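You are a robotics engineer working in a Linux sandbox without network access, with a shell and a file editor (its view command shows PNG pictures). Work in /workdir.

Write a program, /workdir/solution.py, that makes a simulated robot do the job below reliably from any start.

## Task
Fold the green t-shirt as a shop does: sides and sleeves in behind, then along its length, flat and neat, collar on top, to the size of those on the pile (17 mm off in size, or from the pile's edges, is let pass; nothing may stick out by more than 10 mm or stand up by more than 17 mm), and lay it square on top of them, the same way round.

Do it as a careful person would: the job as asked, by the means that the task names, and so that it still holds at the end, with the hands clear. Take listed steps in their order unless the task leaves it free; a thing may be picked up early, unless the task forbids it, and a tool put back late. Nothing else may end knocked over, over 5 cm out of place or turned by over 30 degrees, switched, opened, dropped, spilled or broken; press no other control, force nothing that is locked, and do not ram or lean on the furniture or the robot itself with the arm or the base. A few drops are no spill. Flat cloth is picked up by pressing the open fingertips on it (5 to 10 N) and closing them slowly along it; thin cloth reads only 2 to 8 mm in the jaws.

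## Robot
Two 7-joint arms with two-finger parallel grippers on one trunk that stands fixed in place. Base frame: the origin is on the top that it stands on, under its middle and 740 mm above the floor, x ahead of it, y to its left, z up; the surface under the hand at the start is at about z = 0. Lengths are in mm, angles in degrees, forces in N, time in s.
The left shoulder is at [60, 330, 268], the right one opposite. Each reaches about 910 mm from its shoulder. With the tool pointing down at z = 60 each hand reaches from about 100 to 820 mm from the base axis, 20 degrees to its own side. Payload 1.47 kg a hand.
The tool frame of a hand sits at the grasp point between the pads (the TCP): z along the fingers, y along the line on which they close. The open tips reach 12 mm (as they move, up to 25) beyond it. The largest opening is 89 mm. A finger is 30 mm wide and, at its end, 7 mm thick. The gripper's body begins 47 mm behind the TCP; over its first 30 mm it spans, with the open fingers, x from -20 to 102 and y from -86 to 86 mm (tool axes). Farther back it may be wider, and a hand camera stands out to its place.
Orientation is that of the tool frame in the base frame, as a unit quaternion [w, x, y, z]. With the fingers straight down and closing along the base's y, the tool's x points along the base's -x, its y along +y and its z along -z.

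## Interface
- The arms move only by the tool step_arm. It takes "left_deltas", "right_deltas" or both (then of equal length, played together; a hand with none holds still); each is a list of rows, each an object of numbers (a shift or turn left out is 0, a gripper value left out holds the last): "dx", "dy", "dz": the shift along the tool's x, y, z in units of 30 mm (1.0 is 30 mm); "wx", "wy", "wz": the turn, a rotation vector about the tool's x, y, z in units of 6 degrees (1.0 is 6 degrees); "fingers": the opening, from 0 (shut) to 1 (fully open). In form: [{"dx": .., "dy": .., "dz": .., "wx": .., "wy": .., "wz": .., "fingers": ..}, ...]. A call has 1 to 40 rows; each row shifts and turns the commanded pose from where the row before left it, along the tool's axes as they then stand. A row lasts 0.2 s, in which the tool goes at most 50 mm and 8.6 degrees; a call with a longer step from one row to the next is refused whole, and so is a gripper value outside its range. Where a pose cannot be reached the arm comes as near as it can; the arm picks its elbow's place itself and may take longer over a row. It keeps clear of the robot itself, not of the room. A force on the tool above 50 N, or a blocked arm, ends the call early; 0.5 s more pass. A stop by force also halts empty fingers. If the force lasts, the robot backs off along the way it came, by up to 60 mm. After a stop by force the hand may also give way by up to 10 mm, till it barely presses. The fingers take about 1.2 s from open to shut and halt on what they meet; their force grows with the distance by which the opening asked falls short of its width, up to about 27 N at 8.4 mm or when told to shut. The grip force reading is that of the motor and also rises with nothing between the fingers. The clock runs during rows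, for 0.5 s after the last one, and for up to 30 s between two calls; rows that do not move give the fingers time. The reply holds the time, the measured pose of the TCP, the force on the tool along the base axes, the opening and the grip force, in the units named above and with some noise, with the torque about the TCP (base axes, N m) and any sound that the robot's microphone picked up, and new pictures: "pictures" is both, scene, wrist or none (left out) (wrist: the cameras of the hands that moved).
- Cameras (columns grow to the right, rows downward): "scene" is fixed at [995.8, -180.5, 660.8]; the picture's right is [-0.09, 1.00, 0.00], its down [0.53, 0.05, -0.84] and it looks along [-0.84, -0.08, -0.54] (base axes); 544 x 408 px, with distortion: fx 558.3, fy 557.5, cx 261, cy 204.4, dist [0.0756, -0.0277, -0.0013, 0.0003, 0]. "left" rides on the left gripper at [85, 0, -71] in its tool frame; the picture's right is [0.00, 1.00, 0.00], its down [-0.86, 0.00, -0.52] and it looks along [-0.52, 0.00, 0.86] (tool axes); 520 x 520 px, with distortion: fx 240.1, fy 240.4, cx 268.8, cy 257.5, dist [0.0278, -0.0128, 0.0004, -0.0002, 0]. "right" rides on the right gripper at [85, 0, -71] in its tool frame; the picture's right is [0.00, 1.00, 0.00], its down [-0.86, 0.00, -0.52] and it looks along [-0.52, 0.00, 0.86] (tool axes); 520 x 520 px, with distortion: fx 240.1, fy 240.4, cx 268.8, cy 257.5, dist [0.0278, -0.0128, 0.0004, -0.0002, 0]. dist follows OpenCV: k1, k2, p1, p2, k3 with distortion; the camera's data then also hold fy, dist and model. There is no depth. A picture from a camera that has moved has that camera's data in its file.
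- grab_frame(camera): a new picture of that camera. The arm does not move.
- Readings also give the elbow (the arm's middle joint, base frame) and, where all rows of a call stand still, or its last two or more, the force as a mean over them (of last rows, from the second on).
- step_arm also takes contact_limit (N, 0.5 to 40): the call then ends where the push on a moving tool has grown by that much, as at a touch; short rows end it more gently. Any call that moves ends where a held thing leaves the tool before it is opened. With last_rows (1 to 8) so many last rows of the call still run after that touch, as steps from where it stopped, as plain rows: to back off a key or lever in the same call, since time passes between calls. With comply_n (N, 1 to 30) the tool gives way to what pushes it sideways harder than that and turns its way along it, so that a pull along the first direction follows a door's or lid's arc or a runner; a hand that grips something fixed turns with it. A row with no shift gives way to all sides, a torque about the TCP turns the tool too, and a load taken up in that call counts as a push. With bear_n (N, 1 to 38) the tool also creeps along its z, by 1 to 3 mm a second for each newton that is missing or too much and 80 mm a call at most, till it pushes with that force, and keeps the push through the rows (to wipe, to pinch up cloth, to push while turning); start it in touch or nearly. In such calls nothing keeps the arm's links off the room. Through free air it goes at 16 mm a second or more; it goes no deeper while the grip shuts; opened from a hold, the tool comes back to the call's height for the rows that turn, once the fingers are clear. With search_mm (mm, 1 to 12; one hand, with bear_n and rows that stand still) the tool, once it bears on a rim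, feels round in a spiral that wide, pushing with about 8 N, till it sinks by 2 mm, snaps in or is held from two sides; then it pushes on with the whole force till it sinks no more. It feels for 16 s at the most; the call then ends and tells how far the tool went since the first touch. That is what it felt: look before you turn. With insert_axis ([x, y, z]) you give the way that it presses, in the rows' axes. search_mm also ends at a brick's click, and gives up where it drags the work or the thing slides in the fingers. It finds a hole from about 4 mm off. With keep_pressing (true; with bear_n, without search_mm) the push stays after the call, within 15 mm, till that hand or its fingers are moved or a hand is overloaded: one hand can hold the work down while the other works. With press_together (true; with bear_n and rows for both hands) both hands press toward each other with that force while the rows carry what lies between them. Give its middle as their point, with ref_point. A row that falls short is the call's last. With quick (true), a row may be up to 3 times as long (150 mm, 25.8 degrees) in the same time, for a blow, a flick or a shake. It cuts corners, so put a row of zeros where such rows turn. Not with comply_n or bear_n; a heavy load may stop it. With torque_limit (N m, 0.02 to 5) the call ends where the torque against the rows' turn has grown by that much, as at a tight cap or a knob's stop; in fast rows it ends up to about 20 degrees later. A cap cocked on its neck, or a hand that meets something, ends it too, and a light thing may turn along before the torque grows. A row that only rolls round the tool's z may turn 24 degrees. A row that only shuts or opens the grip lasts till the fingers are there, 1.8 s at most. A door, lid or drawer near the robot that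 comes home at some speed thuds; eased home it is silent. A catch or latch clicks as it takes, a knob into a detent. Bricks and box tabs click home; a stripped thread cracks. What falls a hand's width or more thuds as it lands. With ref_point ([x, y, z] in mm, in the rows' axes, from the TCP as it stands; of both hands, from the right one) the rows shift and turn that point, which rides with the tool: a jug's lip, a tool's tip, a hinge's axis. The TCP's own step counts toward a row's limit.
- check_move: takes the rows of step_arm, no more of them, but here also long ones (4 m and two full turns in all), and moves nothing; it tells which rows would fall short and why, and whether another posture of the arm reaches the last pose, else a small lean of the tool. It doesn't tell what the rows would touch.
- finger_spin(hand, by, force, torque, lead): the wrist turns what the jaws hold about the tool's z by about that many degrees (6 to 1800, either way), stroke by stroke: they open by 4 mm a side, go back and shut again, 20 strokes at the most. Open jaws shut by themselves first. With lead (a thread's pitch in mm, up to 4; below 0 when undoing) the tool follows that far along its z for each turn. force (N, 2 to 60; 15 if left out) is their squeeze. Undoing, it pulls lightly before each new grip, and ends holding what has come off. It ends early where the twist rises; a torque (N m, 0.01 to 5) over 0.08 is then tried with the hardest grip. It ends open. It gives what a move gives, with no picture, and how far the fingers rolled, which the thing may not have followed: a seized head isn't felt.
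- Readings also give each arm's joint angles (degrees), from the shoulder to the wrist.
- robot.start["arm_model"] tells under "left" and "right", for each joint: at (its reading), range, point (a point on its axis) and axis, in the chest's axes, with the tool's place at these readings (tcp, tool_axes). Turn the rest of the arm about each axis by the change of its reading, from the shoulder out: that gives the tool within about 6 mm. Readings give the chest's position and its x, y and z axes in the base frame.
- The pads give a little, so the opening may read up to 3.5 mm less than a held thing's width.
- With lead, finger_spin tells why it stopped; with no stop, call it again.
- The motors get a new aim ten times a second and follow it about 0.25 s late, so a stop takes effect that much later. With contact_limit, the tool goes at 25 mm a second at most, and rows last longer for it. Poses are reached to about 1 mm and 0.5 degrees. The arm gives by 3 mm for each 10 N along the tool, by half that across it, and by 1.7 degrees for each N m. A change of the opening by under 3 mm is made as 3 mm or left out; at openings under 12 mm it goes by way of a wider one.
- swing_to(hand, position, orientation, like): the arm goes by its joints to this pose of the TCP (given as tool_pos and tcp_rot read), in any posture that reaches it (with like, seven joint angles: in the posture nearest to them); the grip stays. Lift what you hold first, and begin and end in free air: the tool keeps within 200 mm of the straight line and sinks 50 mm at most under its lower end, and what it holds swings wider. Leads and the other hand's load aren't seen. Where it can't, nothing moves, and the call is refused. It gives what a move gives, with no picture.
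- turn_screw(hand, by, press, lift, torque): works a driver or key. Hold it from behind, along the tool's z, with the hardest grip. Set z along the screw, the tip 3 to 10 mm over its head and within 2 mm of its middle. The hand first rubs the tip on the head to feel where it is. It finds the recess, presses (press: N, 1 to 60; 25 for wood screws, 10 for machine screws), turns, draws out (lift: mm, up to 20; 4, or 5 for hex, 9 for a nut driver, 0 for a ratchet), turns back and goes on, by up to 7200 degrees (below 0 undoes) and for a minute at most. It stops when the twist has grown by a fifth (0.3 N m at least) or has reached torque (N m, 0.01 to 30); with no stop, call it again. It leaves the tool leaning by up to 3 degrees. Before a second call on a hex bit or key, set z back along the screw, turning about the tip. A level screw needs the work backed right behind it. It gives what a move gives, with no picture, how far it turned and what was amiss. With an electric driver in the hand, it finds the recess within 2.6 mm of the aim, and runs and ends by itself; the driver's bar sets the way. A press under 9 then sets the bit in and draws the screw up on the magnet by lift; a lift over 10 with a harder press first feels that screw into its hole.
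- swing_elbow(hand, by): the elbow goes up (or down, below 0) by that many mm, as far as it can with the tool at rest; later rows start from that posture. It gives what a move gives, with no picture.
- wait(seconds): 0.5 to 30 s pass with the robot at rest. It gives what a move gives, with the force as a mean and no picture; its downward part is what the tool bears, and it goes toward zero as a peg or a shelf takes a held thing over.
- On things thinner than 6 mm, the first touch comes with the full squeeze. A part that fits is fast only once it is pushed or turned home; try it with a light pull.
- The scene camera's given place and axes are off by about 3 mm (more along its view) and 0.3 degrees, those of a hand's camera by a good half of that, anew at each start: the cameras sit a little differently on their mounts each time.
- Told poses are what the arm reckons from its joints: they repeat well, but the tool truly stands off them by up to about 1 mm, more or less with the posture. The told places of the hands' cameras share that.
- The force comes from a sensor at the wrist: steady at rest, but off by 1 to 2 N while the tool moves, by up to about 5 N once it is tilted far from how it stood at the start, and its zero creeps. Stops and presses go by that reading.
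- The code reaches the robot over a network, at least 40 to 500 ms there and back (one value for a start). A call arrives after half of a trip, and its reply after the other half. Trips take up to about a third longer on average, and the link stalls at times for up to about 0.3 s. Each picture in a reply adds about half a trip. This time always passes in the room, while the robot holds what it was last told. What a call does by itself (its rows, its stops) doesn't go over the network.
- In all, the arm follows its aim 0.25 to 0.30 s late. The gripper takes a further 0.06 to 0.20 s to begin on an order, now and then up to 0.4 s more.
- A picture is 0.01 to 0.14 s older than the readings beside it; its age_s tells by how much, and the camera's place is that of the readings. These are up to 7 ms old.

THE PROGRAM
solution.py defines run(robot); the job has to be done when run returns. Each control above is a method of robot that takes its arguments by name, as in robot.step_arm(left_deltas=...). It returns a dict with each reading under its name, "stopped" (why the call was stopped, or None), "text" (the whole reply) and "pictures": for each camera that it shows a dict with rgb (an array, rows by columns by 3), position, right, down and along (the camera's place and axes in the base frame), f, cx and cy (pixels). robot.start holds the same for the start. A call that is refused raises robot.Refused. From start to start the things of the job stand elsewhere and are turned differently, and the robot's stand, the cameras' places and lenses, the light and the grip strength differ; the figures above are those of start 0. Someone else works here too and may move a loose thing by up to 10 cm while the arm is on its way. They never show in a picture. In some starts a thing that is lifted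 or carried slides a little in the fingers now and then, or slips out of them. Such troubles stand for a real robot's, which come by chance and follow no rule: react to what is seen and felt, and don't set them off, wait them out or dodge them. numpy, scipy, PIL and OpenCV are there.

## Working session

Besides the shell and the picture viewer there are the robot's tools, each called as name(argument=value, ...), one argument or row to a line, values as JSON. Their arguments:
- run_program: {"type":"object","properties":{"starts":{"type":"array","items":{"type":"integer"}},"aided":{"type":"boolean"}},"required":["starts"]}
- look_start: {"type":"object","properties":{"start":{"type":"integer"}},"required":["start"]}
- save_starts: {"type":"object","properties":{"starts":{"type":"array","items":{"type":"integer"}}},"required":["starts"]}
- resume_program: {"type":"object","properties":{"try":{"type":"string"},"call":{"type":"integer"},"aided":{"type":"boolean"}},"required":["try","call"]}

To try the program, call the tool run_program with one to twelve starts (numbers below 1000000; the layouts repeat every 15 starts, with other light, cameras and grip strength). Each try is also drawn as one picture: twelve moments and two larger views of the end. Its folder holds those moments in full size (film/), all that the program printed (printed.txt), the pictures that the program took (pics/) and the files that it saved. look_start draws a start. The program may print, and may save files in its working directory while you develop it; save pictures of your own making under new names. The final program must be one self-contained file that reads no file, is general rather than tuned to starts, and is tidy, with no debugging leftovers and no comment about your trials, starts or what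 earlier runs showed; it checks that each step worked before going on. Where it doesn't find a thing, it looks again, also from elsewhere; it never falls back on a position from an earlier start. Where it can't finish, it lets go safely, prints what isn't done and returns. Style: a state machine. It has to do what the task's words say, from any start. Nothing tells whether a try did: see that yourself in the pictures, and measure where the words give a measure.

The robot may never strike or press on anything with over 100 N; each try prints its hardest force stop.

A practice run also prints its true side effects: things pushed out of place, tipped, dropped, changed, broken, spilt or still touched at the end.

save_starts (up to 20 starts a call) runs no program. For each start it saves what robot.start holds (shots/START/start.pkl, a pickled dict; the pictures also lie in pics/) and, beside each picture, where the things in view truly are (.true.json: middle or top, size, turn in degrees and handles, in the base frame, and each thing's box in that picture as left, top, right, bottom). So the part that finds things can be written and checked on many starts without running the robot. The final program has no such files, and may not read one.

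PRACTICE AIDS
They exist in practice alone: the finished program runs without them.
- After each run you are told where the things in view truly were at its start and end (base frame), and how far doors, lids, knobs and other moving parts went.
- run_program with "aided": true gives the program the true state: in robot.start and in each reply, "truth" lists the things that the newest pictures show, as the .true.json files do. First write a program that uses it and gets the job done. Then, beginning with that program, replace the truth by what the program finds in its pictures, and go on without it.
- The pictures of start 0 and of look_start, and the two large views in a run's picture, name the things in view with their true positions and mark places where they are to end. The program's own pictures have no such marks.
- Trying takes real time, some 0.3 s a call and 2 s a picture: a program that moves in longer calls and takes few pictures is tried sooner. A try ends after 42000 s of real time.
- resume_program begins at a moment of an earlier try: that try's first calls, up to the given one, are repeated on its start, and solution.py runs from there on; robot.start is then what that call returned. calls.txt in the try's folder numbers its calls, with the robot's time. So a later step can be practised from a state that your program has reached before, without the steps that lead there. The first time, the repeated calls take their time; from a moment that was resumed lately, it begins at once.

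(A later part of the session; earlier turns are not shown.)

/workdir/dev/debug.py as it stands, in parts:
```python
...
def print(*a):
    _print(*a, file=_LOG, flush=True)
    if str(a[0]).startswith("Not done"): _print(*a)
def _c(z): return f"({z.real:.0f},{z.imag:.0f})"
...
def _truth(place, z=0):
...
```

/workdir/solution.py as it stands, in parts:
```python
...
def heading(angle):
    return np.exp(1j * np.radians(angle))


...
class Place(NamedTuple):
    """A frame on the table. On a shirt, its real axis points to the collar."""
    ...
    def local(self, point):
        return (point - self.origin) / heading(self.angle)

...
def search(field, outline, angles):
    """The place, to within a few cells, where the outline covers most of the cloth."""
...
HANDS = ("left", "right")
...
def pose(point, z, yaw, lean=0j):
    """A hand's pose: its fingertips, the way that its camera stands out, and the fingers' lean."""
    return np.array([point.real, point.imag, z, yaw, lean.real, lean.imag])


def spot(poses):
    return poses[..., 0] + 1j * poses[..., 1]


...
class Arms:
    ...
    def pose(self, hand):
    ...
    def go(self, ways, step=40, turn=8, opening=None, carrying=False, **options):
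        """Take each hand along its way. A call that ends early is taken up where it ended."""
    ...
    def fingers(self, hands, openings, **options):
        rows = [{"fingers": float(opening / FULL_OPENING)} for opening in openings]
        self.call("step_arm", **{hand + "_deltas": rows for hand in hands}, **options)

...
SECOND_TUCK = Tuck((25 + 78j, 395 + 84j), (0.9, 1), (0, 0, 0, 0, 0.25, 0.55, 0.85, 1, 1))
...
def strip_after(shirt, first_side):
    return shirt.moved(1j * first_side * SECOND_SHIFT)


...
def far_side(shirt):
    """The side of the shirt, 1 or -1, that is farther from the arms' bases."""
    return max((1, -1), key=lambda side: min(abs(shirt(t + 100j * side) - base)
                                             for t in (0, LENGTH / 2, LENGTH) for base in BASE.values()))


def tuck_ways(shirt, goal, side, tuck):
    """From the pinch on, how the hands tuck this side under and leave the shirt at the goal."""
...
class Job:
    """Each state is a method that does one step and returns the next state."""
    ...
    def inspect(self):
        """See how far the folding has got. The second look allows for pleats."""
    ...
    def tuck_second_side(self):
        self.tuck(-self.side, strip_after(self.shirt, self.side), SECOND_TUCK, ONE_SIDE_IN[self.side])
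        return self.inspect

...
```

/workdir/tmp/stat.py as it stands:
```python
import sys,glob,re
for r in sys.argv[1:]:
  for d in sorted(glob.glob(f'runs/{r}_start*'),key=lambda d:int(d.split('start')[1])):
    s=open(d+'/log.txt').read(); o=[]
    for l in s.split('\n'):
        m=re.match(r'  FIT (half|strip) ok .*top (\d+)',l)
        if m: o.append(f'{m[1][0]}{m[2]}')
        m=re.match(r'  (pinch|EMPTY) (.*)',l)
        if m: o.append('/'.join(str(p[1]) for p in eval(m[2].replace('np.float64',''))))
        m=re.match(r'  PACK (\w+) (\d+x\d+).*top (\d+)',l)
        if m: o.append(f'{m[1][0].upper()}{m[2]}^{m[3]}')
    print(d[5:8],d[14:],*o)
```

View /workdir/tmp/a.png

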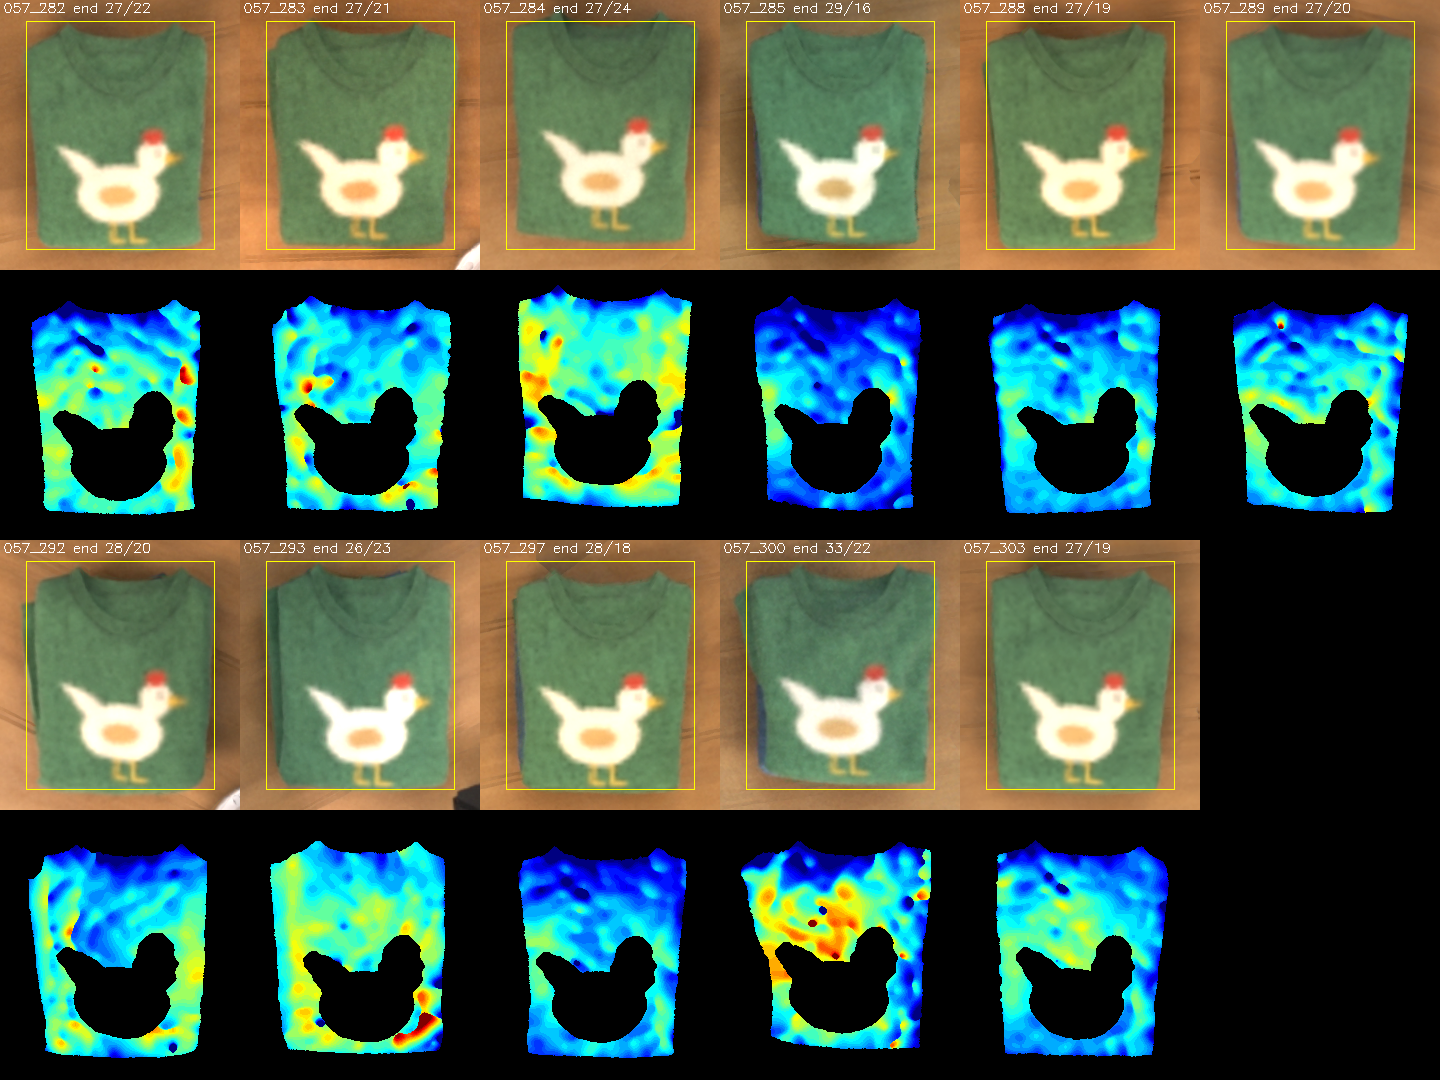

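```bash
cd /workdir && for n in 300 304 285 289 292; do grep -E "FIT (half|strip|open)|pinch|PACK" runs/057_start$n/log.txt | sed -n 2,9p | cut -c1-190; echo; done; python3 -c "
import cv2,numpy as np,glob,sys
R=[np.hstack([cv2.imread(f'runs/057_start{n}/top_{t}.png') for t in ('half','strip','folded','drift','laid')]) for n in (300,304,285)]
cv2.imwrite('tmp/a.png',np.vstack(R))"; for r in 046 048 049 050 052 055 057; do echo $r $(python3 tmp/stat.py $r | awk '{for(i=3;i<=NF;i++) if ($i ~ /^s[0-9]/) printf "L%d:%s ", $2%15, substr($i,2)}'); done
```

```text
  FIT open ok (119,-28)@322.1 0.99/0.00 
  pinch [(2.7, 4.1, 31, 30), (2.0, 4.3, 59, -54)]
  FIT half ok (216,7)@322.6 0.99/0.00 -130/77 -130/80 -130/82 -130/81 -130/82  own (3,11)(1,-164)(346,-251)(343,-65) neck (433,-0) top 19
  pinch [(2.8, 4.1, 45, 34), (2.0, 4.1, 43, -42)]
  FIT strip ok (218,6)@321.9 1.00/0.00 -80/79 -79/78 -81/80 -81/79 -81/84  own (6,11)(22,-2)(366,34)(346,-68) neck (430,2) top 34
  pinch [(9.4, 6.0, 76, 90), (2.3, 4.1, -24, 24)]
  PACK folded 233x185 [169, 174, 179, 176, 177]   own (-28,11)(-21,-5)(46,19)(31,-61) neck (99,-5) top 47
  PACK staged 228x182 [165, 165, 175, 168, 172] off (-6,4)@1.0  own (-26,7)(-20,-5)(53,15)(36,-61) neck (107,-10) top 45

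  FIT open ok (87,-7)@321.8 0.99/0.00 
  pinch [(2.8, 4.0, 30, 33), (2.6, 4.3, 68, -58)]
  FIT half ok (232,11)@322.0 0.99/0.00 -130/77 -130/78 -130/80 -130/83 -130/82  own (8,4)(3,-162)(348,-253)(347,-76) neck (437,-1) top 19
  pinch [(2.9, 3.2, 40, 32), (2.8, 4.3, 48, -42)]
  FIT strip ok (232,8)@321.8 0.99/0.00 -75/79 -79/74 -82/72 -80/80 -80/82  own (11,3)(27,5)(360,49)(349,-81) neck (433,-0) top 35
  pinch [(7.9, 6.5, 71, 89), (2.9, 5.0, -22, 24)]
  PACK folded 226x196 [155, 167, 180, 189, 194]   own (-16,-8)(-13,-14)(45,43)(54,-51) neck (101,-4) top 51
  PACK staged 228x191 [161, 161, 173, 181, 190] off (1,-0)@1.5  own (-22,-6)(-18,-10)(50,41)(54,-48) neck (105,-4) top 48

  FIT open ok (118,-26)@322.5 0.98/0.01 
  pinch [(2.6, 4.4, 31, 31), (2.2, 5.2, 61, -54)]
  FIT half ok (228,-10)@322.9 0.99/0.01 -130/78 -130/79 -130/81 -130/81 -130/82  own (6,4)(3,-168)(349,-254)(334,-46) neck (434,-3) top 19
  pinch [(2.8, 4.0, 48, 34), (2.1, 4.8, 41, -39)]
  FIT strip ok (230,-7)@322.6 0.87/0.08 -77/71 -78/72 -81/73 -83/72 -82/75  own (10,3)(8,2)(355,56)(336,-60) neck (433,-4) top 25
  pinch [(6.1, 6.0, 78, 90), (4.7, 6.8, -28, 27)]
  PACK folded 226x172 [159, 162, 168, 167, 164]   own (-14,1)(-0,-2)(24,72)(28,-63) neck (99,-1) top 41
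  PACK staged 225x170 [155, 160, 165, 167, 165] off (-5,1)@3.5  own (-13,5)(1,4)(30,76)(29,-56) neck (106,2) top 38

  FIT open ok (90,-8)@321.3 0.99/0.00 
  pinch [(2.6, 4.8, 32, 32), (2.8, 4.5, 68, -58)]
  FIT half ok (234,4)@321.5 1.00/0.00 -130/78 -130/81 -130/83 -130/80 -130/80  own (2,6)(1,-167)(347,-251)(342,-75) neck (431,-0) top 19
  pinch [(2.6, 3.5, 33, 32), (2.7, 5.2, 49, -42)]
  FIT strip ok (230,6)@321.2 0.99/0.00 -78/78 -78/79 -80/81 -82/76 -81/79  own (6,6)(7,-4)(352,64)(347,-81) neck (432,3) top 25
  pinch [(7.9, 4.5, 64, 89), (4.8, 6.0, -22, 24)]
  PACK folded 223x182 [157, 167, 177, 178, 180]   own (-5,12)(5,-9)(37,65)(38,-64) neck (103,-6) top 36
  PACK staged 228x182 [160, 167, 176, 178, 181] off (-0,6)@0.9  own (-4,12)(3,-7)(38,64)(38,-64) neck (105,-6) top 36

  FIT open ok (224,-168)@79.0 0.99/0.00 
  pinch [(2.7, 4.1, -46, 44), (2.5, 3.6, -80, -80)]
  FIT half ok (320,-189)@81.1 0.99/0.00 -78/130 -80/130 -84/130 -83/130 -82/130  own (3,164)(8,-2)(348,71)(350,249) neck (435,1) top 18
  pinch [(2.7, 4.1, -44, 38), (2.6, 4.4, -72, -72)]
  FIT strip ok (321,-188)@82.1 0.99/0.00 -77/81 -82/81 -82/80 -81/82 -82/84  own (7,18)(10,-1)(351,78)(339,-50) neck (434,-7) top 26
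  pinch [(8.9, 7.7, -145, 136), (4.8, 6.0, -135, -136)]
  PACK folded 226x188 [165, 170, 183, 180, 179]   own (1,24)(-10,-7)(38,57)(26,-63) neck (102,-0) top 39
  PACK staged 233x187 [165, 171, 183, 179, 182] off (3,1)@2.0  own (-1,28)(-13,-0)(42,61)(25,-60) neck (104,4) top 37

046 L0:23 L1:25 L2:24 L3:24 L4:22 L8:23 L9:23 L10:22 L12:24 L13:24 L14:23
048 L11:23 L1:23 L2:22 L4:24 L5:23 L6:22 L7:23 L8:23 L9:23 L10:25 L13:22 L14:23
049 L4:25 L1:24 L4:23 L6:28 L8:23 L9:24 L10:21 L13:23 L14:25 L1:24 L4:23 L1:27
050 L0:24 L1:24 L2:23 L3:21 L4:23 L8:23 L9:23 L10:25 L12:23 L13:22 L14:23 L8:23
052 L0:24 L1:24 L2:24 L3:23 L4:24 L8:23 L9:24 L10:23 L12:25 L13:26 L14:23 L8:24
055 L0:23 L1:22 L2:24 L3:23 L5:22 L6:24 L7:22 L8:24 L9:21 L10:23 L11:24
057 L12:24 L13:24 L14:23 L0:25 L3:24 L4:25 L7:26 L8:22 L12:25 L0:34 L3:24 L4:35
```

View /workdir/tmp/a.png

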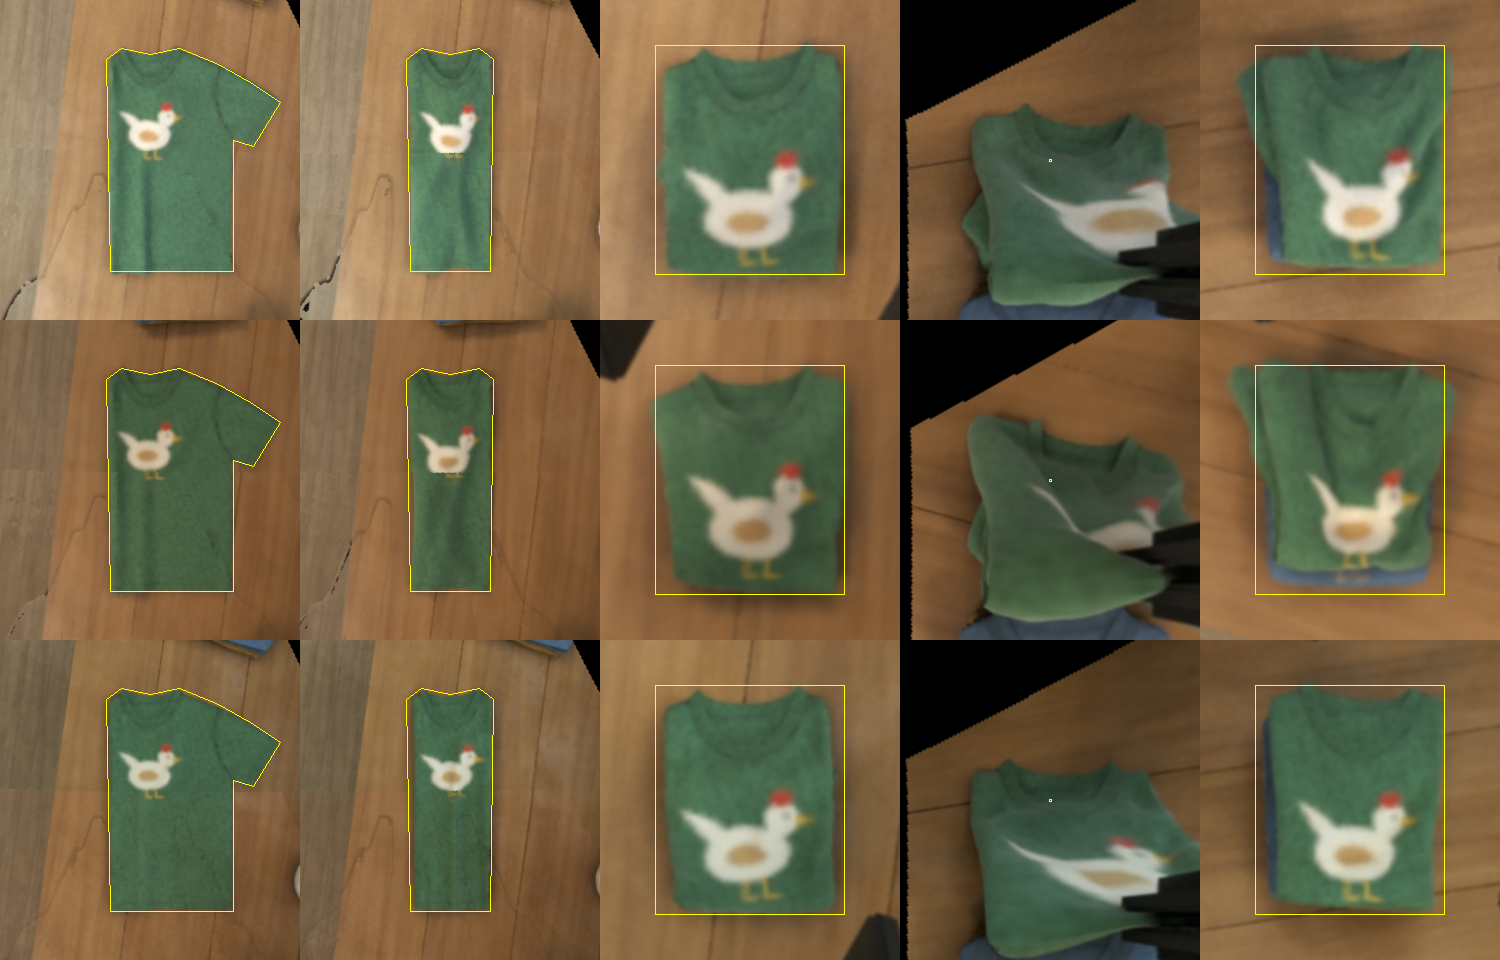

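```bash
cd /workdir && for n in 300 304 285 289; do grep -E "^\[" runs/057_start$n/log.txt | sed -n 4,8p | tr '\n' ' '; echo; sed -n 16,48p runs/057_start$n/calls.txt | awk '{printf "%s:%s:%s ",$1,$2,substr($4,1,2)}'; echo; ls runs/057_start$n/film | tr '\n' ' '; echo; done; grep -H "FIT strip ok" runs/05[0-7]_*/log.txt | sed -E 's/runs\/([0-9]+)_start([0-9]+).*own (\([^)]*\))(\([^)]*\))(\([^)]*\))(\([^)]*\)).*top/\1 \2 \3 \4 \5 \6/' | awk '{l=$2%15; if (l==0||l==3||l==4||l==12) print l,$0}'
```

```text
[15|15] tuck_first_side [37|427] inspect [41|432] tuck_second_side [65|715] inspect [68|720] halve 
16:19.4:st 17:21.3:st 18:28.7:st 19:29.9:st 20:34.8:st 21:36.0:st 22:37.0:st 23:39.0:st 24:39.9:sw 25:40.9:sw 26:40.9:gr 27:41.1:gr 28:44.1:st 29:44.2:gr 30:44.3:gr 31:45.8:st 32:47.7:st 33:54.7:st 34:57.1:st 35:62.3:st 36:63.6:st 37:64.6:st 38:66.6:st 39:67.6:sw 40:68.5:sw 41:68.6:gr 42:68.7:gr 43:71.0:st 44:72.9:st 45:73.8:sw 46:74.7:sw 47:77.1:st 48:77.2:gr 
00_0s.png 01_18s.png 02_46s.png 03_68s.png 04_85s.png 05_109s.png 06_140s.png 07_170s.png 08_200s.png 09_236s.png 10_295s.png 11_330s.png 
[22|23] tuck_first_side [49|367] inspect [54|380] tuck_second_side [82|714] inspect [87|722] halve 
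16:27.1:gr 17:27.8:gr 18:29.8:st 19:32.0:st 20:39.2:st 21:40.6:st 22:46.0:st 23:47.5:st 24:48.9:st 25:51.9:st 26:53.2:sw 27:54.4:sw 28:54.9:gr 29:55.6:gr 30:59.2:st 31:59.6:gr 32:60.2:gr 33:62.4:st 34:64.5:st 35:72.0:st 36:73.6:st 37:79.2:st 38:80.7:st 39:82.1:st 40:84.6:st 41:85.9:sw 42:87.2:sw 43:87.6:gr 44:88.2:gr 45:91.2:st 46:93.3:st 47:94.6:sw 48:95.9:sw 
00_0s.png 01_17s.png 02_46s.png 03_65s.png 04_85s.png 05_111s.png 06_136s.png 07_171s.png 08_202s.png 09_238s.png 10_297s.png 11_340s.png 
[23|24] tuck_first_side [46|339] inspect [50|351] tuck_second_side [72|659] inspect [76|664] halve 
16:23.6:gr 17:23.8:gr 18:27.0:st 19:27.1:gr 20:27.4:gr 21:28.9:st 22:30.8:st 23:37.7:st 24:38.8:st 25:43.9:st 26:45.1:st 27:46.2:st 28:48.1:st 29:49.0:sw 30:50.0:sw 31:50.2:gr 32:50.4:gr 33:52.8:st 34:52.9:gr 35:53.2:gr 36:54.8:st 37:56.7:st 38:63.6:st 39:64.6:st 40:69.9:st 41:71.2:st 42:72.3:st 43:74.4:st 44:75.4:sw 45:76.3:sw 46:76.5:gr 47:76.8:gr 48:79.2:st 
00_0s.png 01_17s.png 02_38s.png 03_55s.png 04_75s.png 05_96s.png 06_113s.png 07_137s.png 08_168s.png 09_198s.png 10_235s.png 11_261s.png 
[21|20] tuck_first_side [46|335] inspect [50|340] tuck_second_side [74|657] inspect [78|663] halve 
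16:23.6:sw 17:25.6:st 18:25.9:gr 19:26.2:gr 20:28.0:st 21:29.9:st 22:36.9:st 23:38.1:st 24:43.3:st 25:44.7:st 26:45.9:st 27:48.1:st 28:49.2:sw 29:50.2:sw 30:50.5:gr 31:50.9:gr 32:53.4:st 33:53.6:gr 34:54.0:gr 35:55.7:st 36:57.7:st 37:64.7:st 38:65.9:st 39:71.2:st 40:72.6:st 41:73.8:st 42:76.1:st 43:77.2:sw 44:78.3:sw 45:78.5:gr 46:78.9:gr 47:81.6:st 48:83.5:st 
00_0s.png 01_18s.png 02_37s.png 03_56s.png 04_77s.png 05_96s.png 06_126s.png 07_149s.png 08_174s.png 09_205s.png 10_241s.png 11_281s.png 
0 050 240 (9,4) (11,-10) (357,60) (352,-83) 24
3 050 243 (2,31) (11,-2) (355,71) (341,-67) 21
4 050 244 (7,12) (8,9) (355,62) (346,-82) 23
12 050 252 (6,8) (8,6) (354,63) (346,-80) 23
0 052 240 (5,6) (8,1) (351,67) (348,-79) 24
3 052 243 (7,13) (9,-3) (347,67) (348,-72) 23
4 052 244 (4,2) (5,-3) (349,60) (349,-80) 24
12 052 252 (5,19) (5,-1) (345,65) (345,-79) 25
0 055 270 (5,8) (8,2) (352,63) (346,-85) 23
3 055 273 (3,7) (4,-7) (347,65) (349,-84) 23
4 056 274 (2,16) (15,-22) (335,47) (339,-77) 28
12 057 282 (5,9) (6,7) (354,57) (342,-85) 24
0 057 285 (10,3) (8,2) (355,56) (336,-60) 25
3 057 288 (8,15) (12,-5) (357,60) (342,-85) 24
4 057 289 (6,6) (7,-4) (352,64) (347,-81) 25
12 057 297 (5,12) (4,-2) (350,61) (344,-85) 25
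0 057 300 (6,11) (22,-2) (366,34) (346,-68) 34
3 057 303 (13,-2) (4,1) (347,65) (352,-80) 24
4 057 304 (11,3) (27,5) (360,49) (349,-81) 35
```

View /workdir/runs/057_start304/film.png

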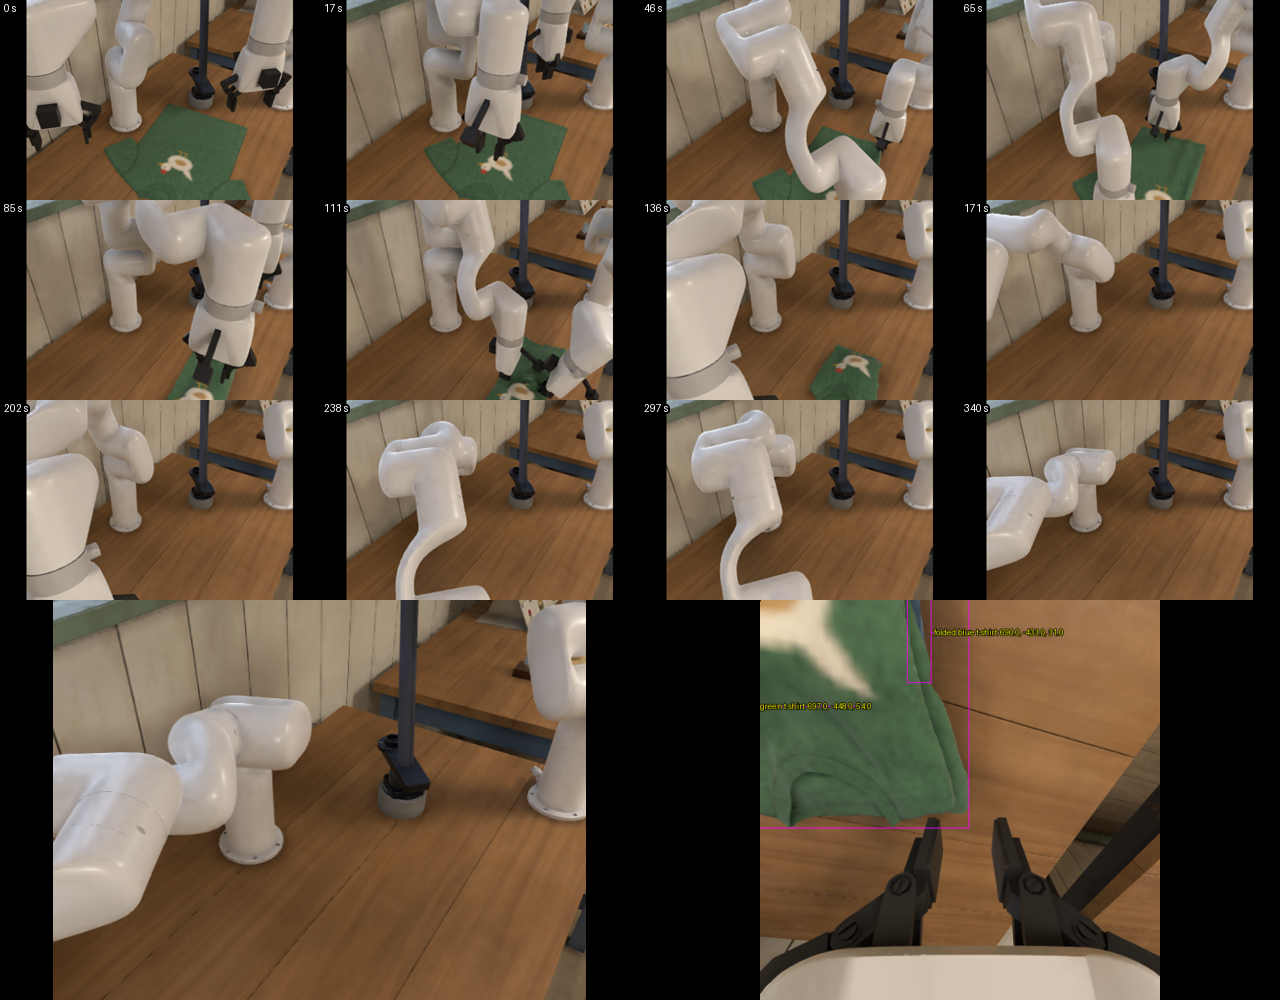

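```bash
cd /workdir && cat > dev/t2.py <<'E'
"""t2.py TRY 'dict(variant)': resume right after the second pinch"""
import sys,re,glob
tr=sys.argv[1]; extra=sys.argv[2] if len(sys.argv)>2 else '{}'
def P(l): m=re.search(r'\((-?\d+),(-?\d+)\)@(-?[\d.]+)',l); return (complex(int(m[1]),int(m[2])),float(m[3]))
L=open(f'runs/{tr}/log.txt').read().split('\n')
half=P([l for l in L if 'FIT half ok' in l][0]); op=P([l for l in L if 'FIT open ok' in l][0])
s=''.join(open(f).read() for f in sorted(glob.glob('src/?_*.py')))+open('dev/debug.py').read()
s+=f'''
FILM = False; REPINCH = False
def run(robot):
    globals().update({extra})
    robot.start.setdefault("pictures", {{}})
    job = Job(robot); _D["job"] = job; job.shirt = Place(*{half!r}); job.side = far_side(Place(*{op!r})); side = -job.side
    arms, axis = job.arms, heading(job.shirt.angle); goal = strip_after(job.shirt, job.side)
    if REPINCH:
        job.tuck_second_side(); job.inspect(); return
    ways = tuck_ways(job.shirt, goal, side, SECOND_TUCK)
    print([(_c(job.shirt.local(spot(arms.pose(h)))), arms.pose(h)[2:].round(1)) for h in HANDS], arms.readings["clock"])
    arms.go({{h: w[1] for h, w in ways.items()}}, step=20, carrying=True)
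    print(arms.readings["clock"], arms.readings["text"][:200])
    if FILM:
        ims = []
        for k in range(2, len(ways["left"])):
            arms.go({{h: w[k] for h, w in ways.items()}}, step=23, carrying=True, pictures="both")
            pics = arms.readings["pictures"]; print(k, _truth(job.shirt))
            ims.append(np.vstack([cv2.resize(pics[c]["rgb"], (400, 300 if c == "scene" else 400)) for c in ("scene", "right")])[..., ::-1])
        cv2.imwrite("swing.png", np.vstack([np.hstack(ims[:4]), np.hstack(ims[4:8])]))
    else:
        arms.go({{h: w[2:] for h, w in ways.items()}}, step=23, carrying=True)
    arms.fingers(HANDS, [22])
    arms.go({{h: w[-1] + pose(5j * side * axis, 37, 0) for h, w in ways.items()}}, step=35)
    job.shirt = goal; job.inspect()
'''
open('solution.py','w').write(s); compile(s,'s','exec'); print('ok')
E
python3 dev/t2.py 057_start300 'dict(FILM=True)'
```

```text
ok
```

resume_program(
  try="057_start300",
  call=33,
  aided=true,
)

```text
start 300: the program ran to its end; ended at 76 s after 16 calls; force stops 0; side effects: none; picture: runs/058_start300/film.png
truly, at the start (base frame, mm): green t-shirt middle [301.0, -170.0, 2.0], its own corners (two of the hem, then the upper outer ends) [[220.0, 103.0, 2.0], [16.0, -160.0, 2.0], [238.0, -440.0, 3.0], [546.0, -40.0, 3.0]], the middle of its top edge [462.0, -294.0, 2.0], 100% lying open; folded blue t-shirt middle [634.0, -519.0, 31.0], turned 125.0 degrees; folded yellow t-shirt middle [618.0, -515.0, 10.0], turned 123.0 degrees
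truly, at the end (base frame, mm): green t-shirt middle [414.0, -133.0, 10.0], its own corners (two of the hem, then the upper outer ends) [[231.0, 10.0, 2.0], [234.0, -7.0, 2.0], [528.0, -189.0, 14.0], [461.0, -256.0, 1.0]], the middle of its top edge [556.0, -258.0, 2.0], 49% lying open; folded blue t-shirt middle [634.0, -519.0, 31.0], turned 125.0 degrees; folded yellow t-shirt middle [618.0, -515.0, 10.0], turned 123.0 degrees
```

```bash
cd /workdir; d=$(ls -d runs/* | tail -1); cut -c1-200 $d/log.txt; cp $d/swing.png tmp/a.png
```

```text
[('(27,-78)', array([  3. , -37.4,  -0.1,  -0.1])), ('(397,-82)', array([  2.1, -37.3,   0.3,  -0.1]))] 54.7
57.1 clock: 57.1
left_tool_pos: [185.8, -65.5, 50.1]
left_tcp_rot: [0.0, 0.947, -0.322, 0.001]
left_ft_force: [0.6, -0.4, 0.0]
left_torque: [0.0, 0.01, 0.01]
left_finger_gap: 2.4
left_finger_force: 24.7
le
2  own (5,13)(8,-28)(352,-115)(341,-73) neck (434,7) top 122
3  own (6,11)(20,30)(351,-3)(342,-73) neck (434,53) top 171
4  own (15,15)(23,73)(359,76)(351,-58) neck (436,106) top 203
5  own (13,14)(22,67)(358,64)(351,-56) neck (436,94) top 176
6  own (13,14)(20,72)(355,64)(352,-56) neck (435,75) top 137
7  own (13,14)(21,54)(356,62)(352,-56) neck (435,43) top 100
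8  own (12,13)(22,26)(358,57)(352,-57) neck (433,23) top 59
9  own (10,11)(21,-4)(367,31)(354,-60) neck (431,-8) top 33
[71|485] inspect
  FIT strip ok (218,7)@322.6 1.00/0.00 -79/79 -79/81 -83/83 -84/83 -86/89  own (9,11)(21,-1)(365,33)(353,-61) neck (430,-5) top 33
```

View /workdir/tmp/a.png

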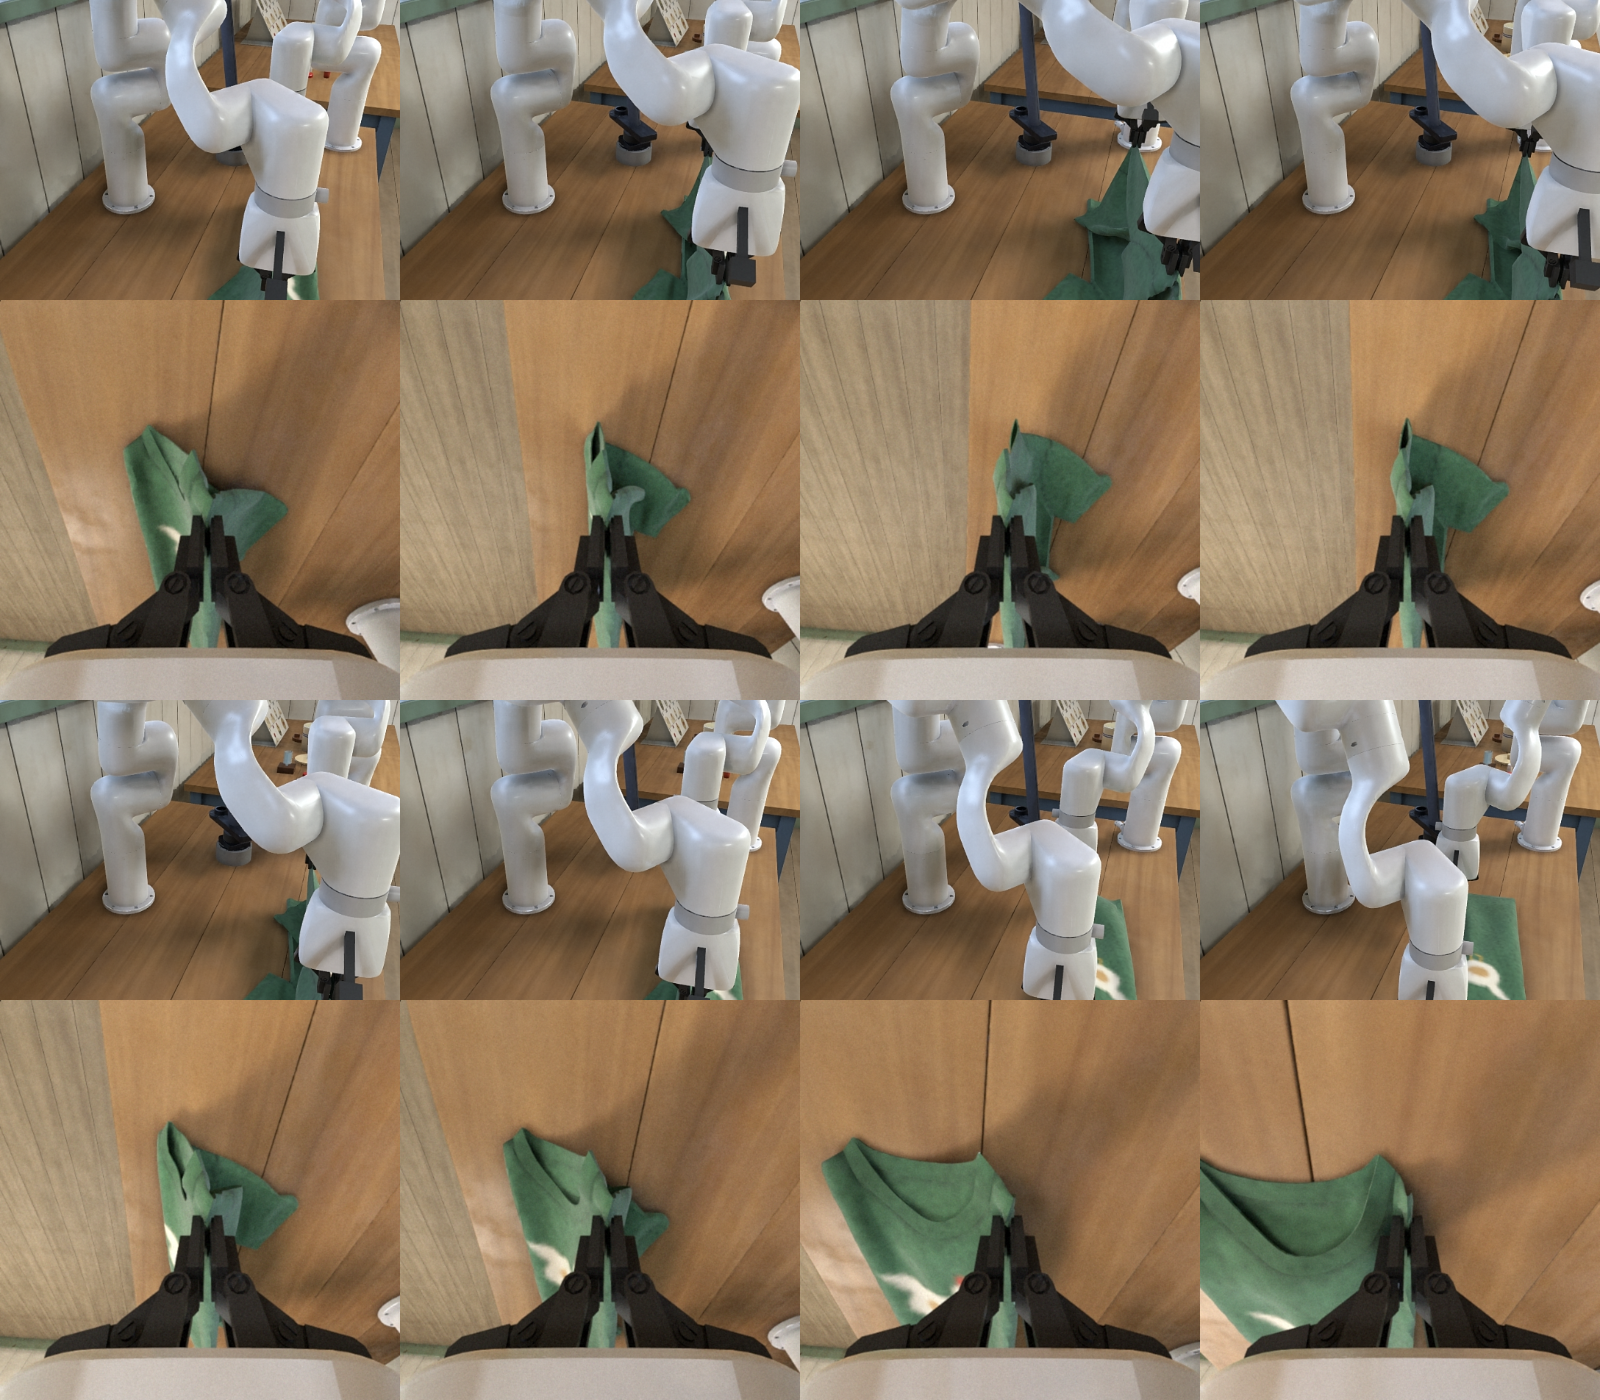

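```bash
cd /workdir && sed -i 's/arms.readings\["text"\]\[:200\]/arms.readings["text"].replace("\\\\n", " | ")/; s/print(k, _truth(job.shirt))/print(k, [arms.readings[h + "_finger_gap"] for h in HANDS], _truth(job.shirt))/' dev/t2.py; python3 dev/t2.py 057_start304 'dict(FILM=True)'
```

```text
ok
```

resume_program(
  try="057_start304",
  call=35,
  aided=true,
)

```text
start 304: the program ran to its end; ended at 104 s after 16 calls; force stops 0; side effects: none; picture: runs/059_start304/film.png
truly, at the start (base frame, mm): green t-shirt middle [271.0, -152.0, 2.0], its own corners (two of the hem, then the upper outer ends) [[193.0, 122.0, 2.0], [-14.0, -138.0, 2.0], [203.0, -421.0, 3.0], [517.0, -26.0, 3.0]], the middle of its top edge [429.0, -279.0, 2.0], 100% lying open; folded blue t-shirt middle [689.0, -433.0, 31.0], turned 150.0 degrees; folded yellow t-shirt middle [680.0, -443.0, 10.0], turned 147.0 degrees
truly, at the end (base frame, mm): green t-shirt middle [430.0, -133.0, 10.0], its own corners (two of the hem, then the upper outer ends) [[244.0, 4.0, 2.0], [261.0, -20.0, 2.0], [544.0, -162.0, 5.0], [476.0, -264.0, 1.0]], the middle of its top edge [574.0, -258.0, 2.0], 47% lying open; folded blue t-shirt middle [689.0, -433.0, 31.0], turned 150.0 degrees; folded yellow t-shirt middle [680.0, -443.0, 10.0], turned 147.0 degrees
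```

```bash
cd /workdir; d=$(ls -d runs/* | tail -1); cut -c1-1200 $d/log.txt; python3 -c "
import cv2; i=cv2.imread('$d/swing.png'); cv2.imwrite('tmp/a.png',i[:700])"
```

```text
[('(27,-79)', array([  2.9, -38.2,   0.1,  -0.5])), ('(396,-83)', array([  2.9, -37.8,   0.1,   0.4]))] 72.0
73.4 clock: 73.4 | left_tool_pos: [201.8, -60.5, 50.1] | left_tcp_rot: [-0.003, 0.946, -0.325, 0.0] | left_ft_force: [0.3, -0.3, -0.2] | left_torque: [-0.01, -0.03, -0.01] | left_finger_gap: 2.9 | left_finger_force: 4.8 | left_joint angles: [47.5, 9.5, 22.2, 139.8, -7.4, 31.9, 37.7] | left_elbow: [110.9, 246.1, 548.9] | right_tool_pos: [493.4, -297.7, 51.6] | right_tcp_rot: [0.001, 0.946, -0.324, 0.0] | right_ft_force: [-0.3, 0.8, -0.3] | right_torque: [-0.05, 0.02, 0.0] | right_finger_gap: 4.0 | right_finger_force: 3.2 | right_joint angles: [-15.2, 12.0, 19.1, 136.0, -7.3, 33.0, 47.4] | right_elbow: [170.1, -342.0, 544.0] | left joints allow a turn about the tool's z of: [250.0, -140.0] | right joints allow a turn about the tool's z of: [130.0, -260.0] | chest position: [-0.0, 0.0, 268.0] | chest axes: [[1.0, 0.0, 0.0], [0.0, 1.0, 0.0], [0.0, 0.0, 1.0]]
2 [2.9, 4.0]  own (10,-1)(11,-28)(356,-114)(345,-83) neck (436,1) top 119
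3 [2.9, 4.0]  own (11,2)(25,28)(360,1)(345,-83) neck (437,52) top 168
4 [2.9, 4.0]  own (22,14)(26,77)(362,78)(357,-55) neck (438,119) top 201
5 [2.9, 4.0]  own (22,13)(27,73)(363,67)(358,-54) neck (439,94) top 173
6 [2.9, 4.0]  own (22,13)(33,59)(359,67)(358,-54) neck (435,62) top 135
7 [2.9, 4.0]  own (22,13)(43,34)(357,68)(358,-54) neck (434,27) top 97
8 [2.9, 4.0]  own (20,10)(47,11)(355,67)(360,-54) neck (436,19) top 57
9 [2.9, 4.3]  own (13,1)(40,-8)(353,55)(362,-67) neck (436,-4) top 35
[97|562] inspect
  FIT strip ok (231,5)@323.1 0.99/0.01 -75/80 -78/77 -82/77 -83/82 -85/88  own (11,7)(39,-2)(350,54)(357,-69) neck (432,-5) top 34
```

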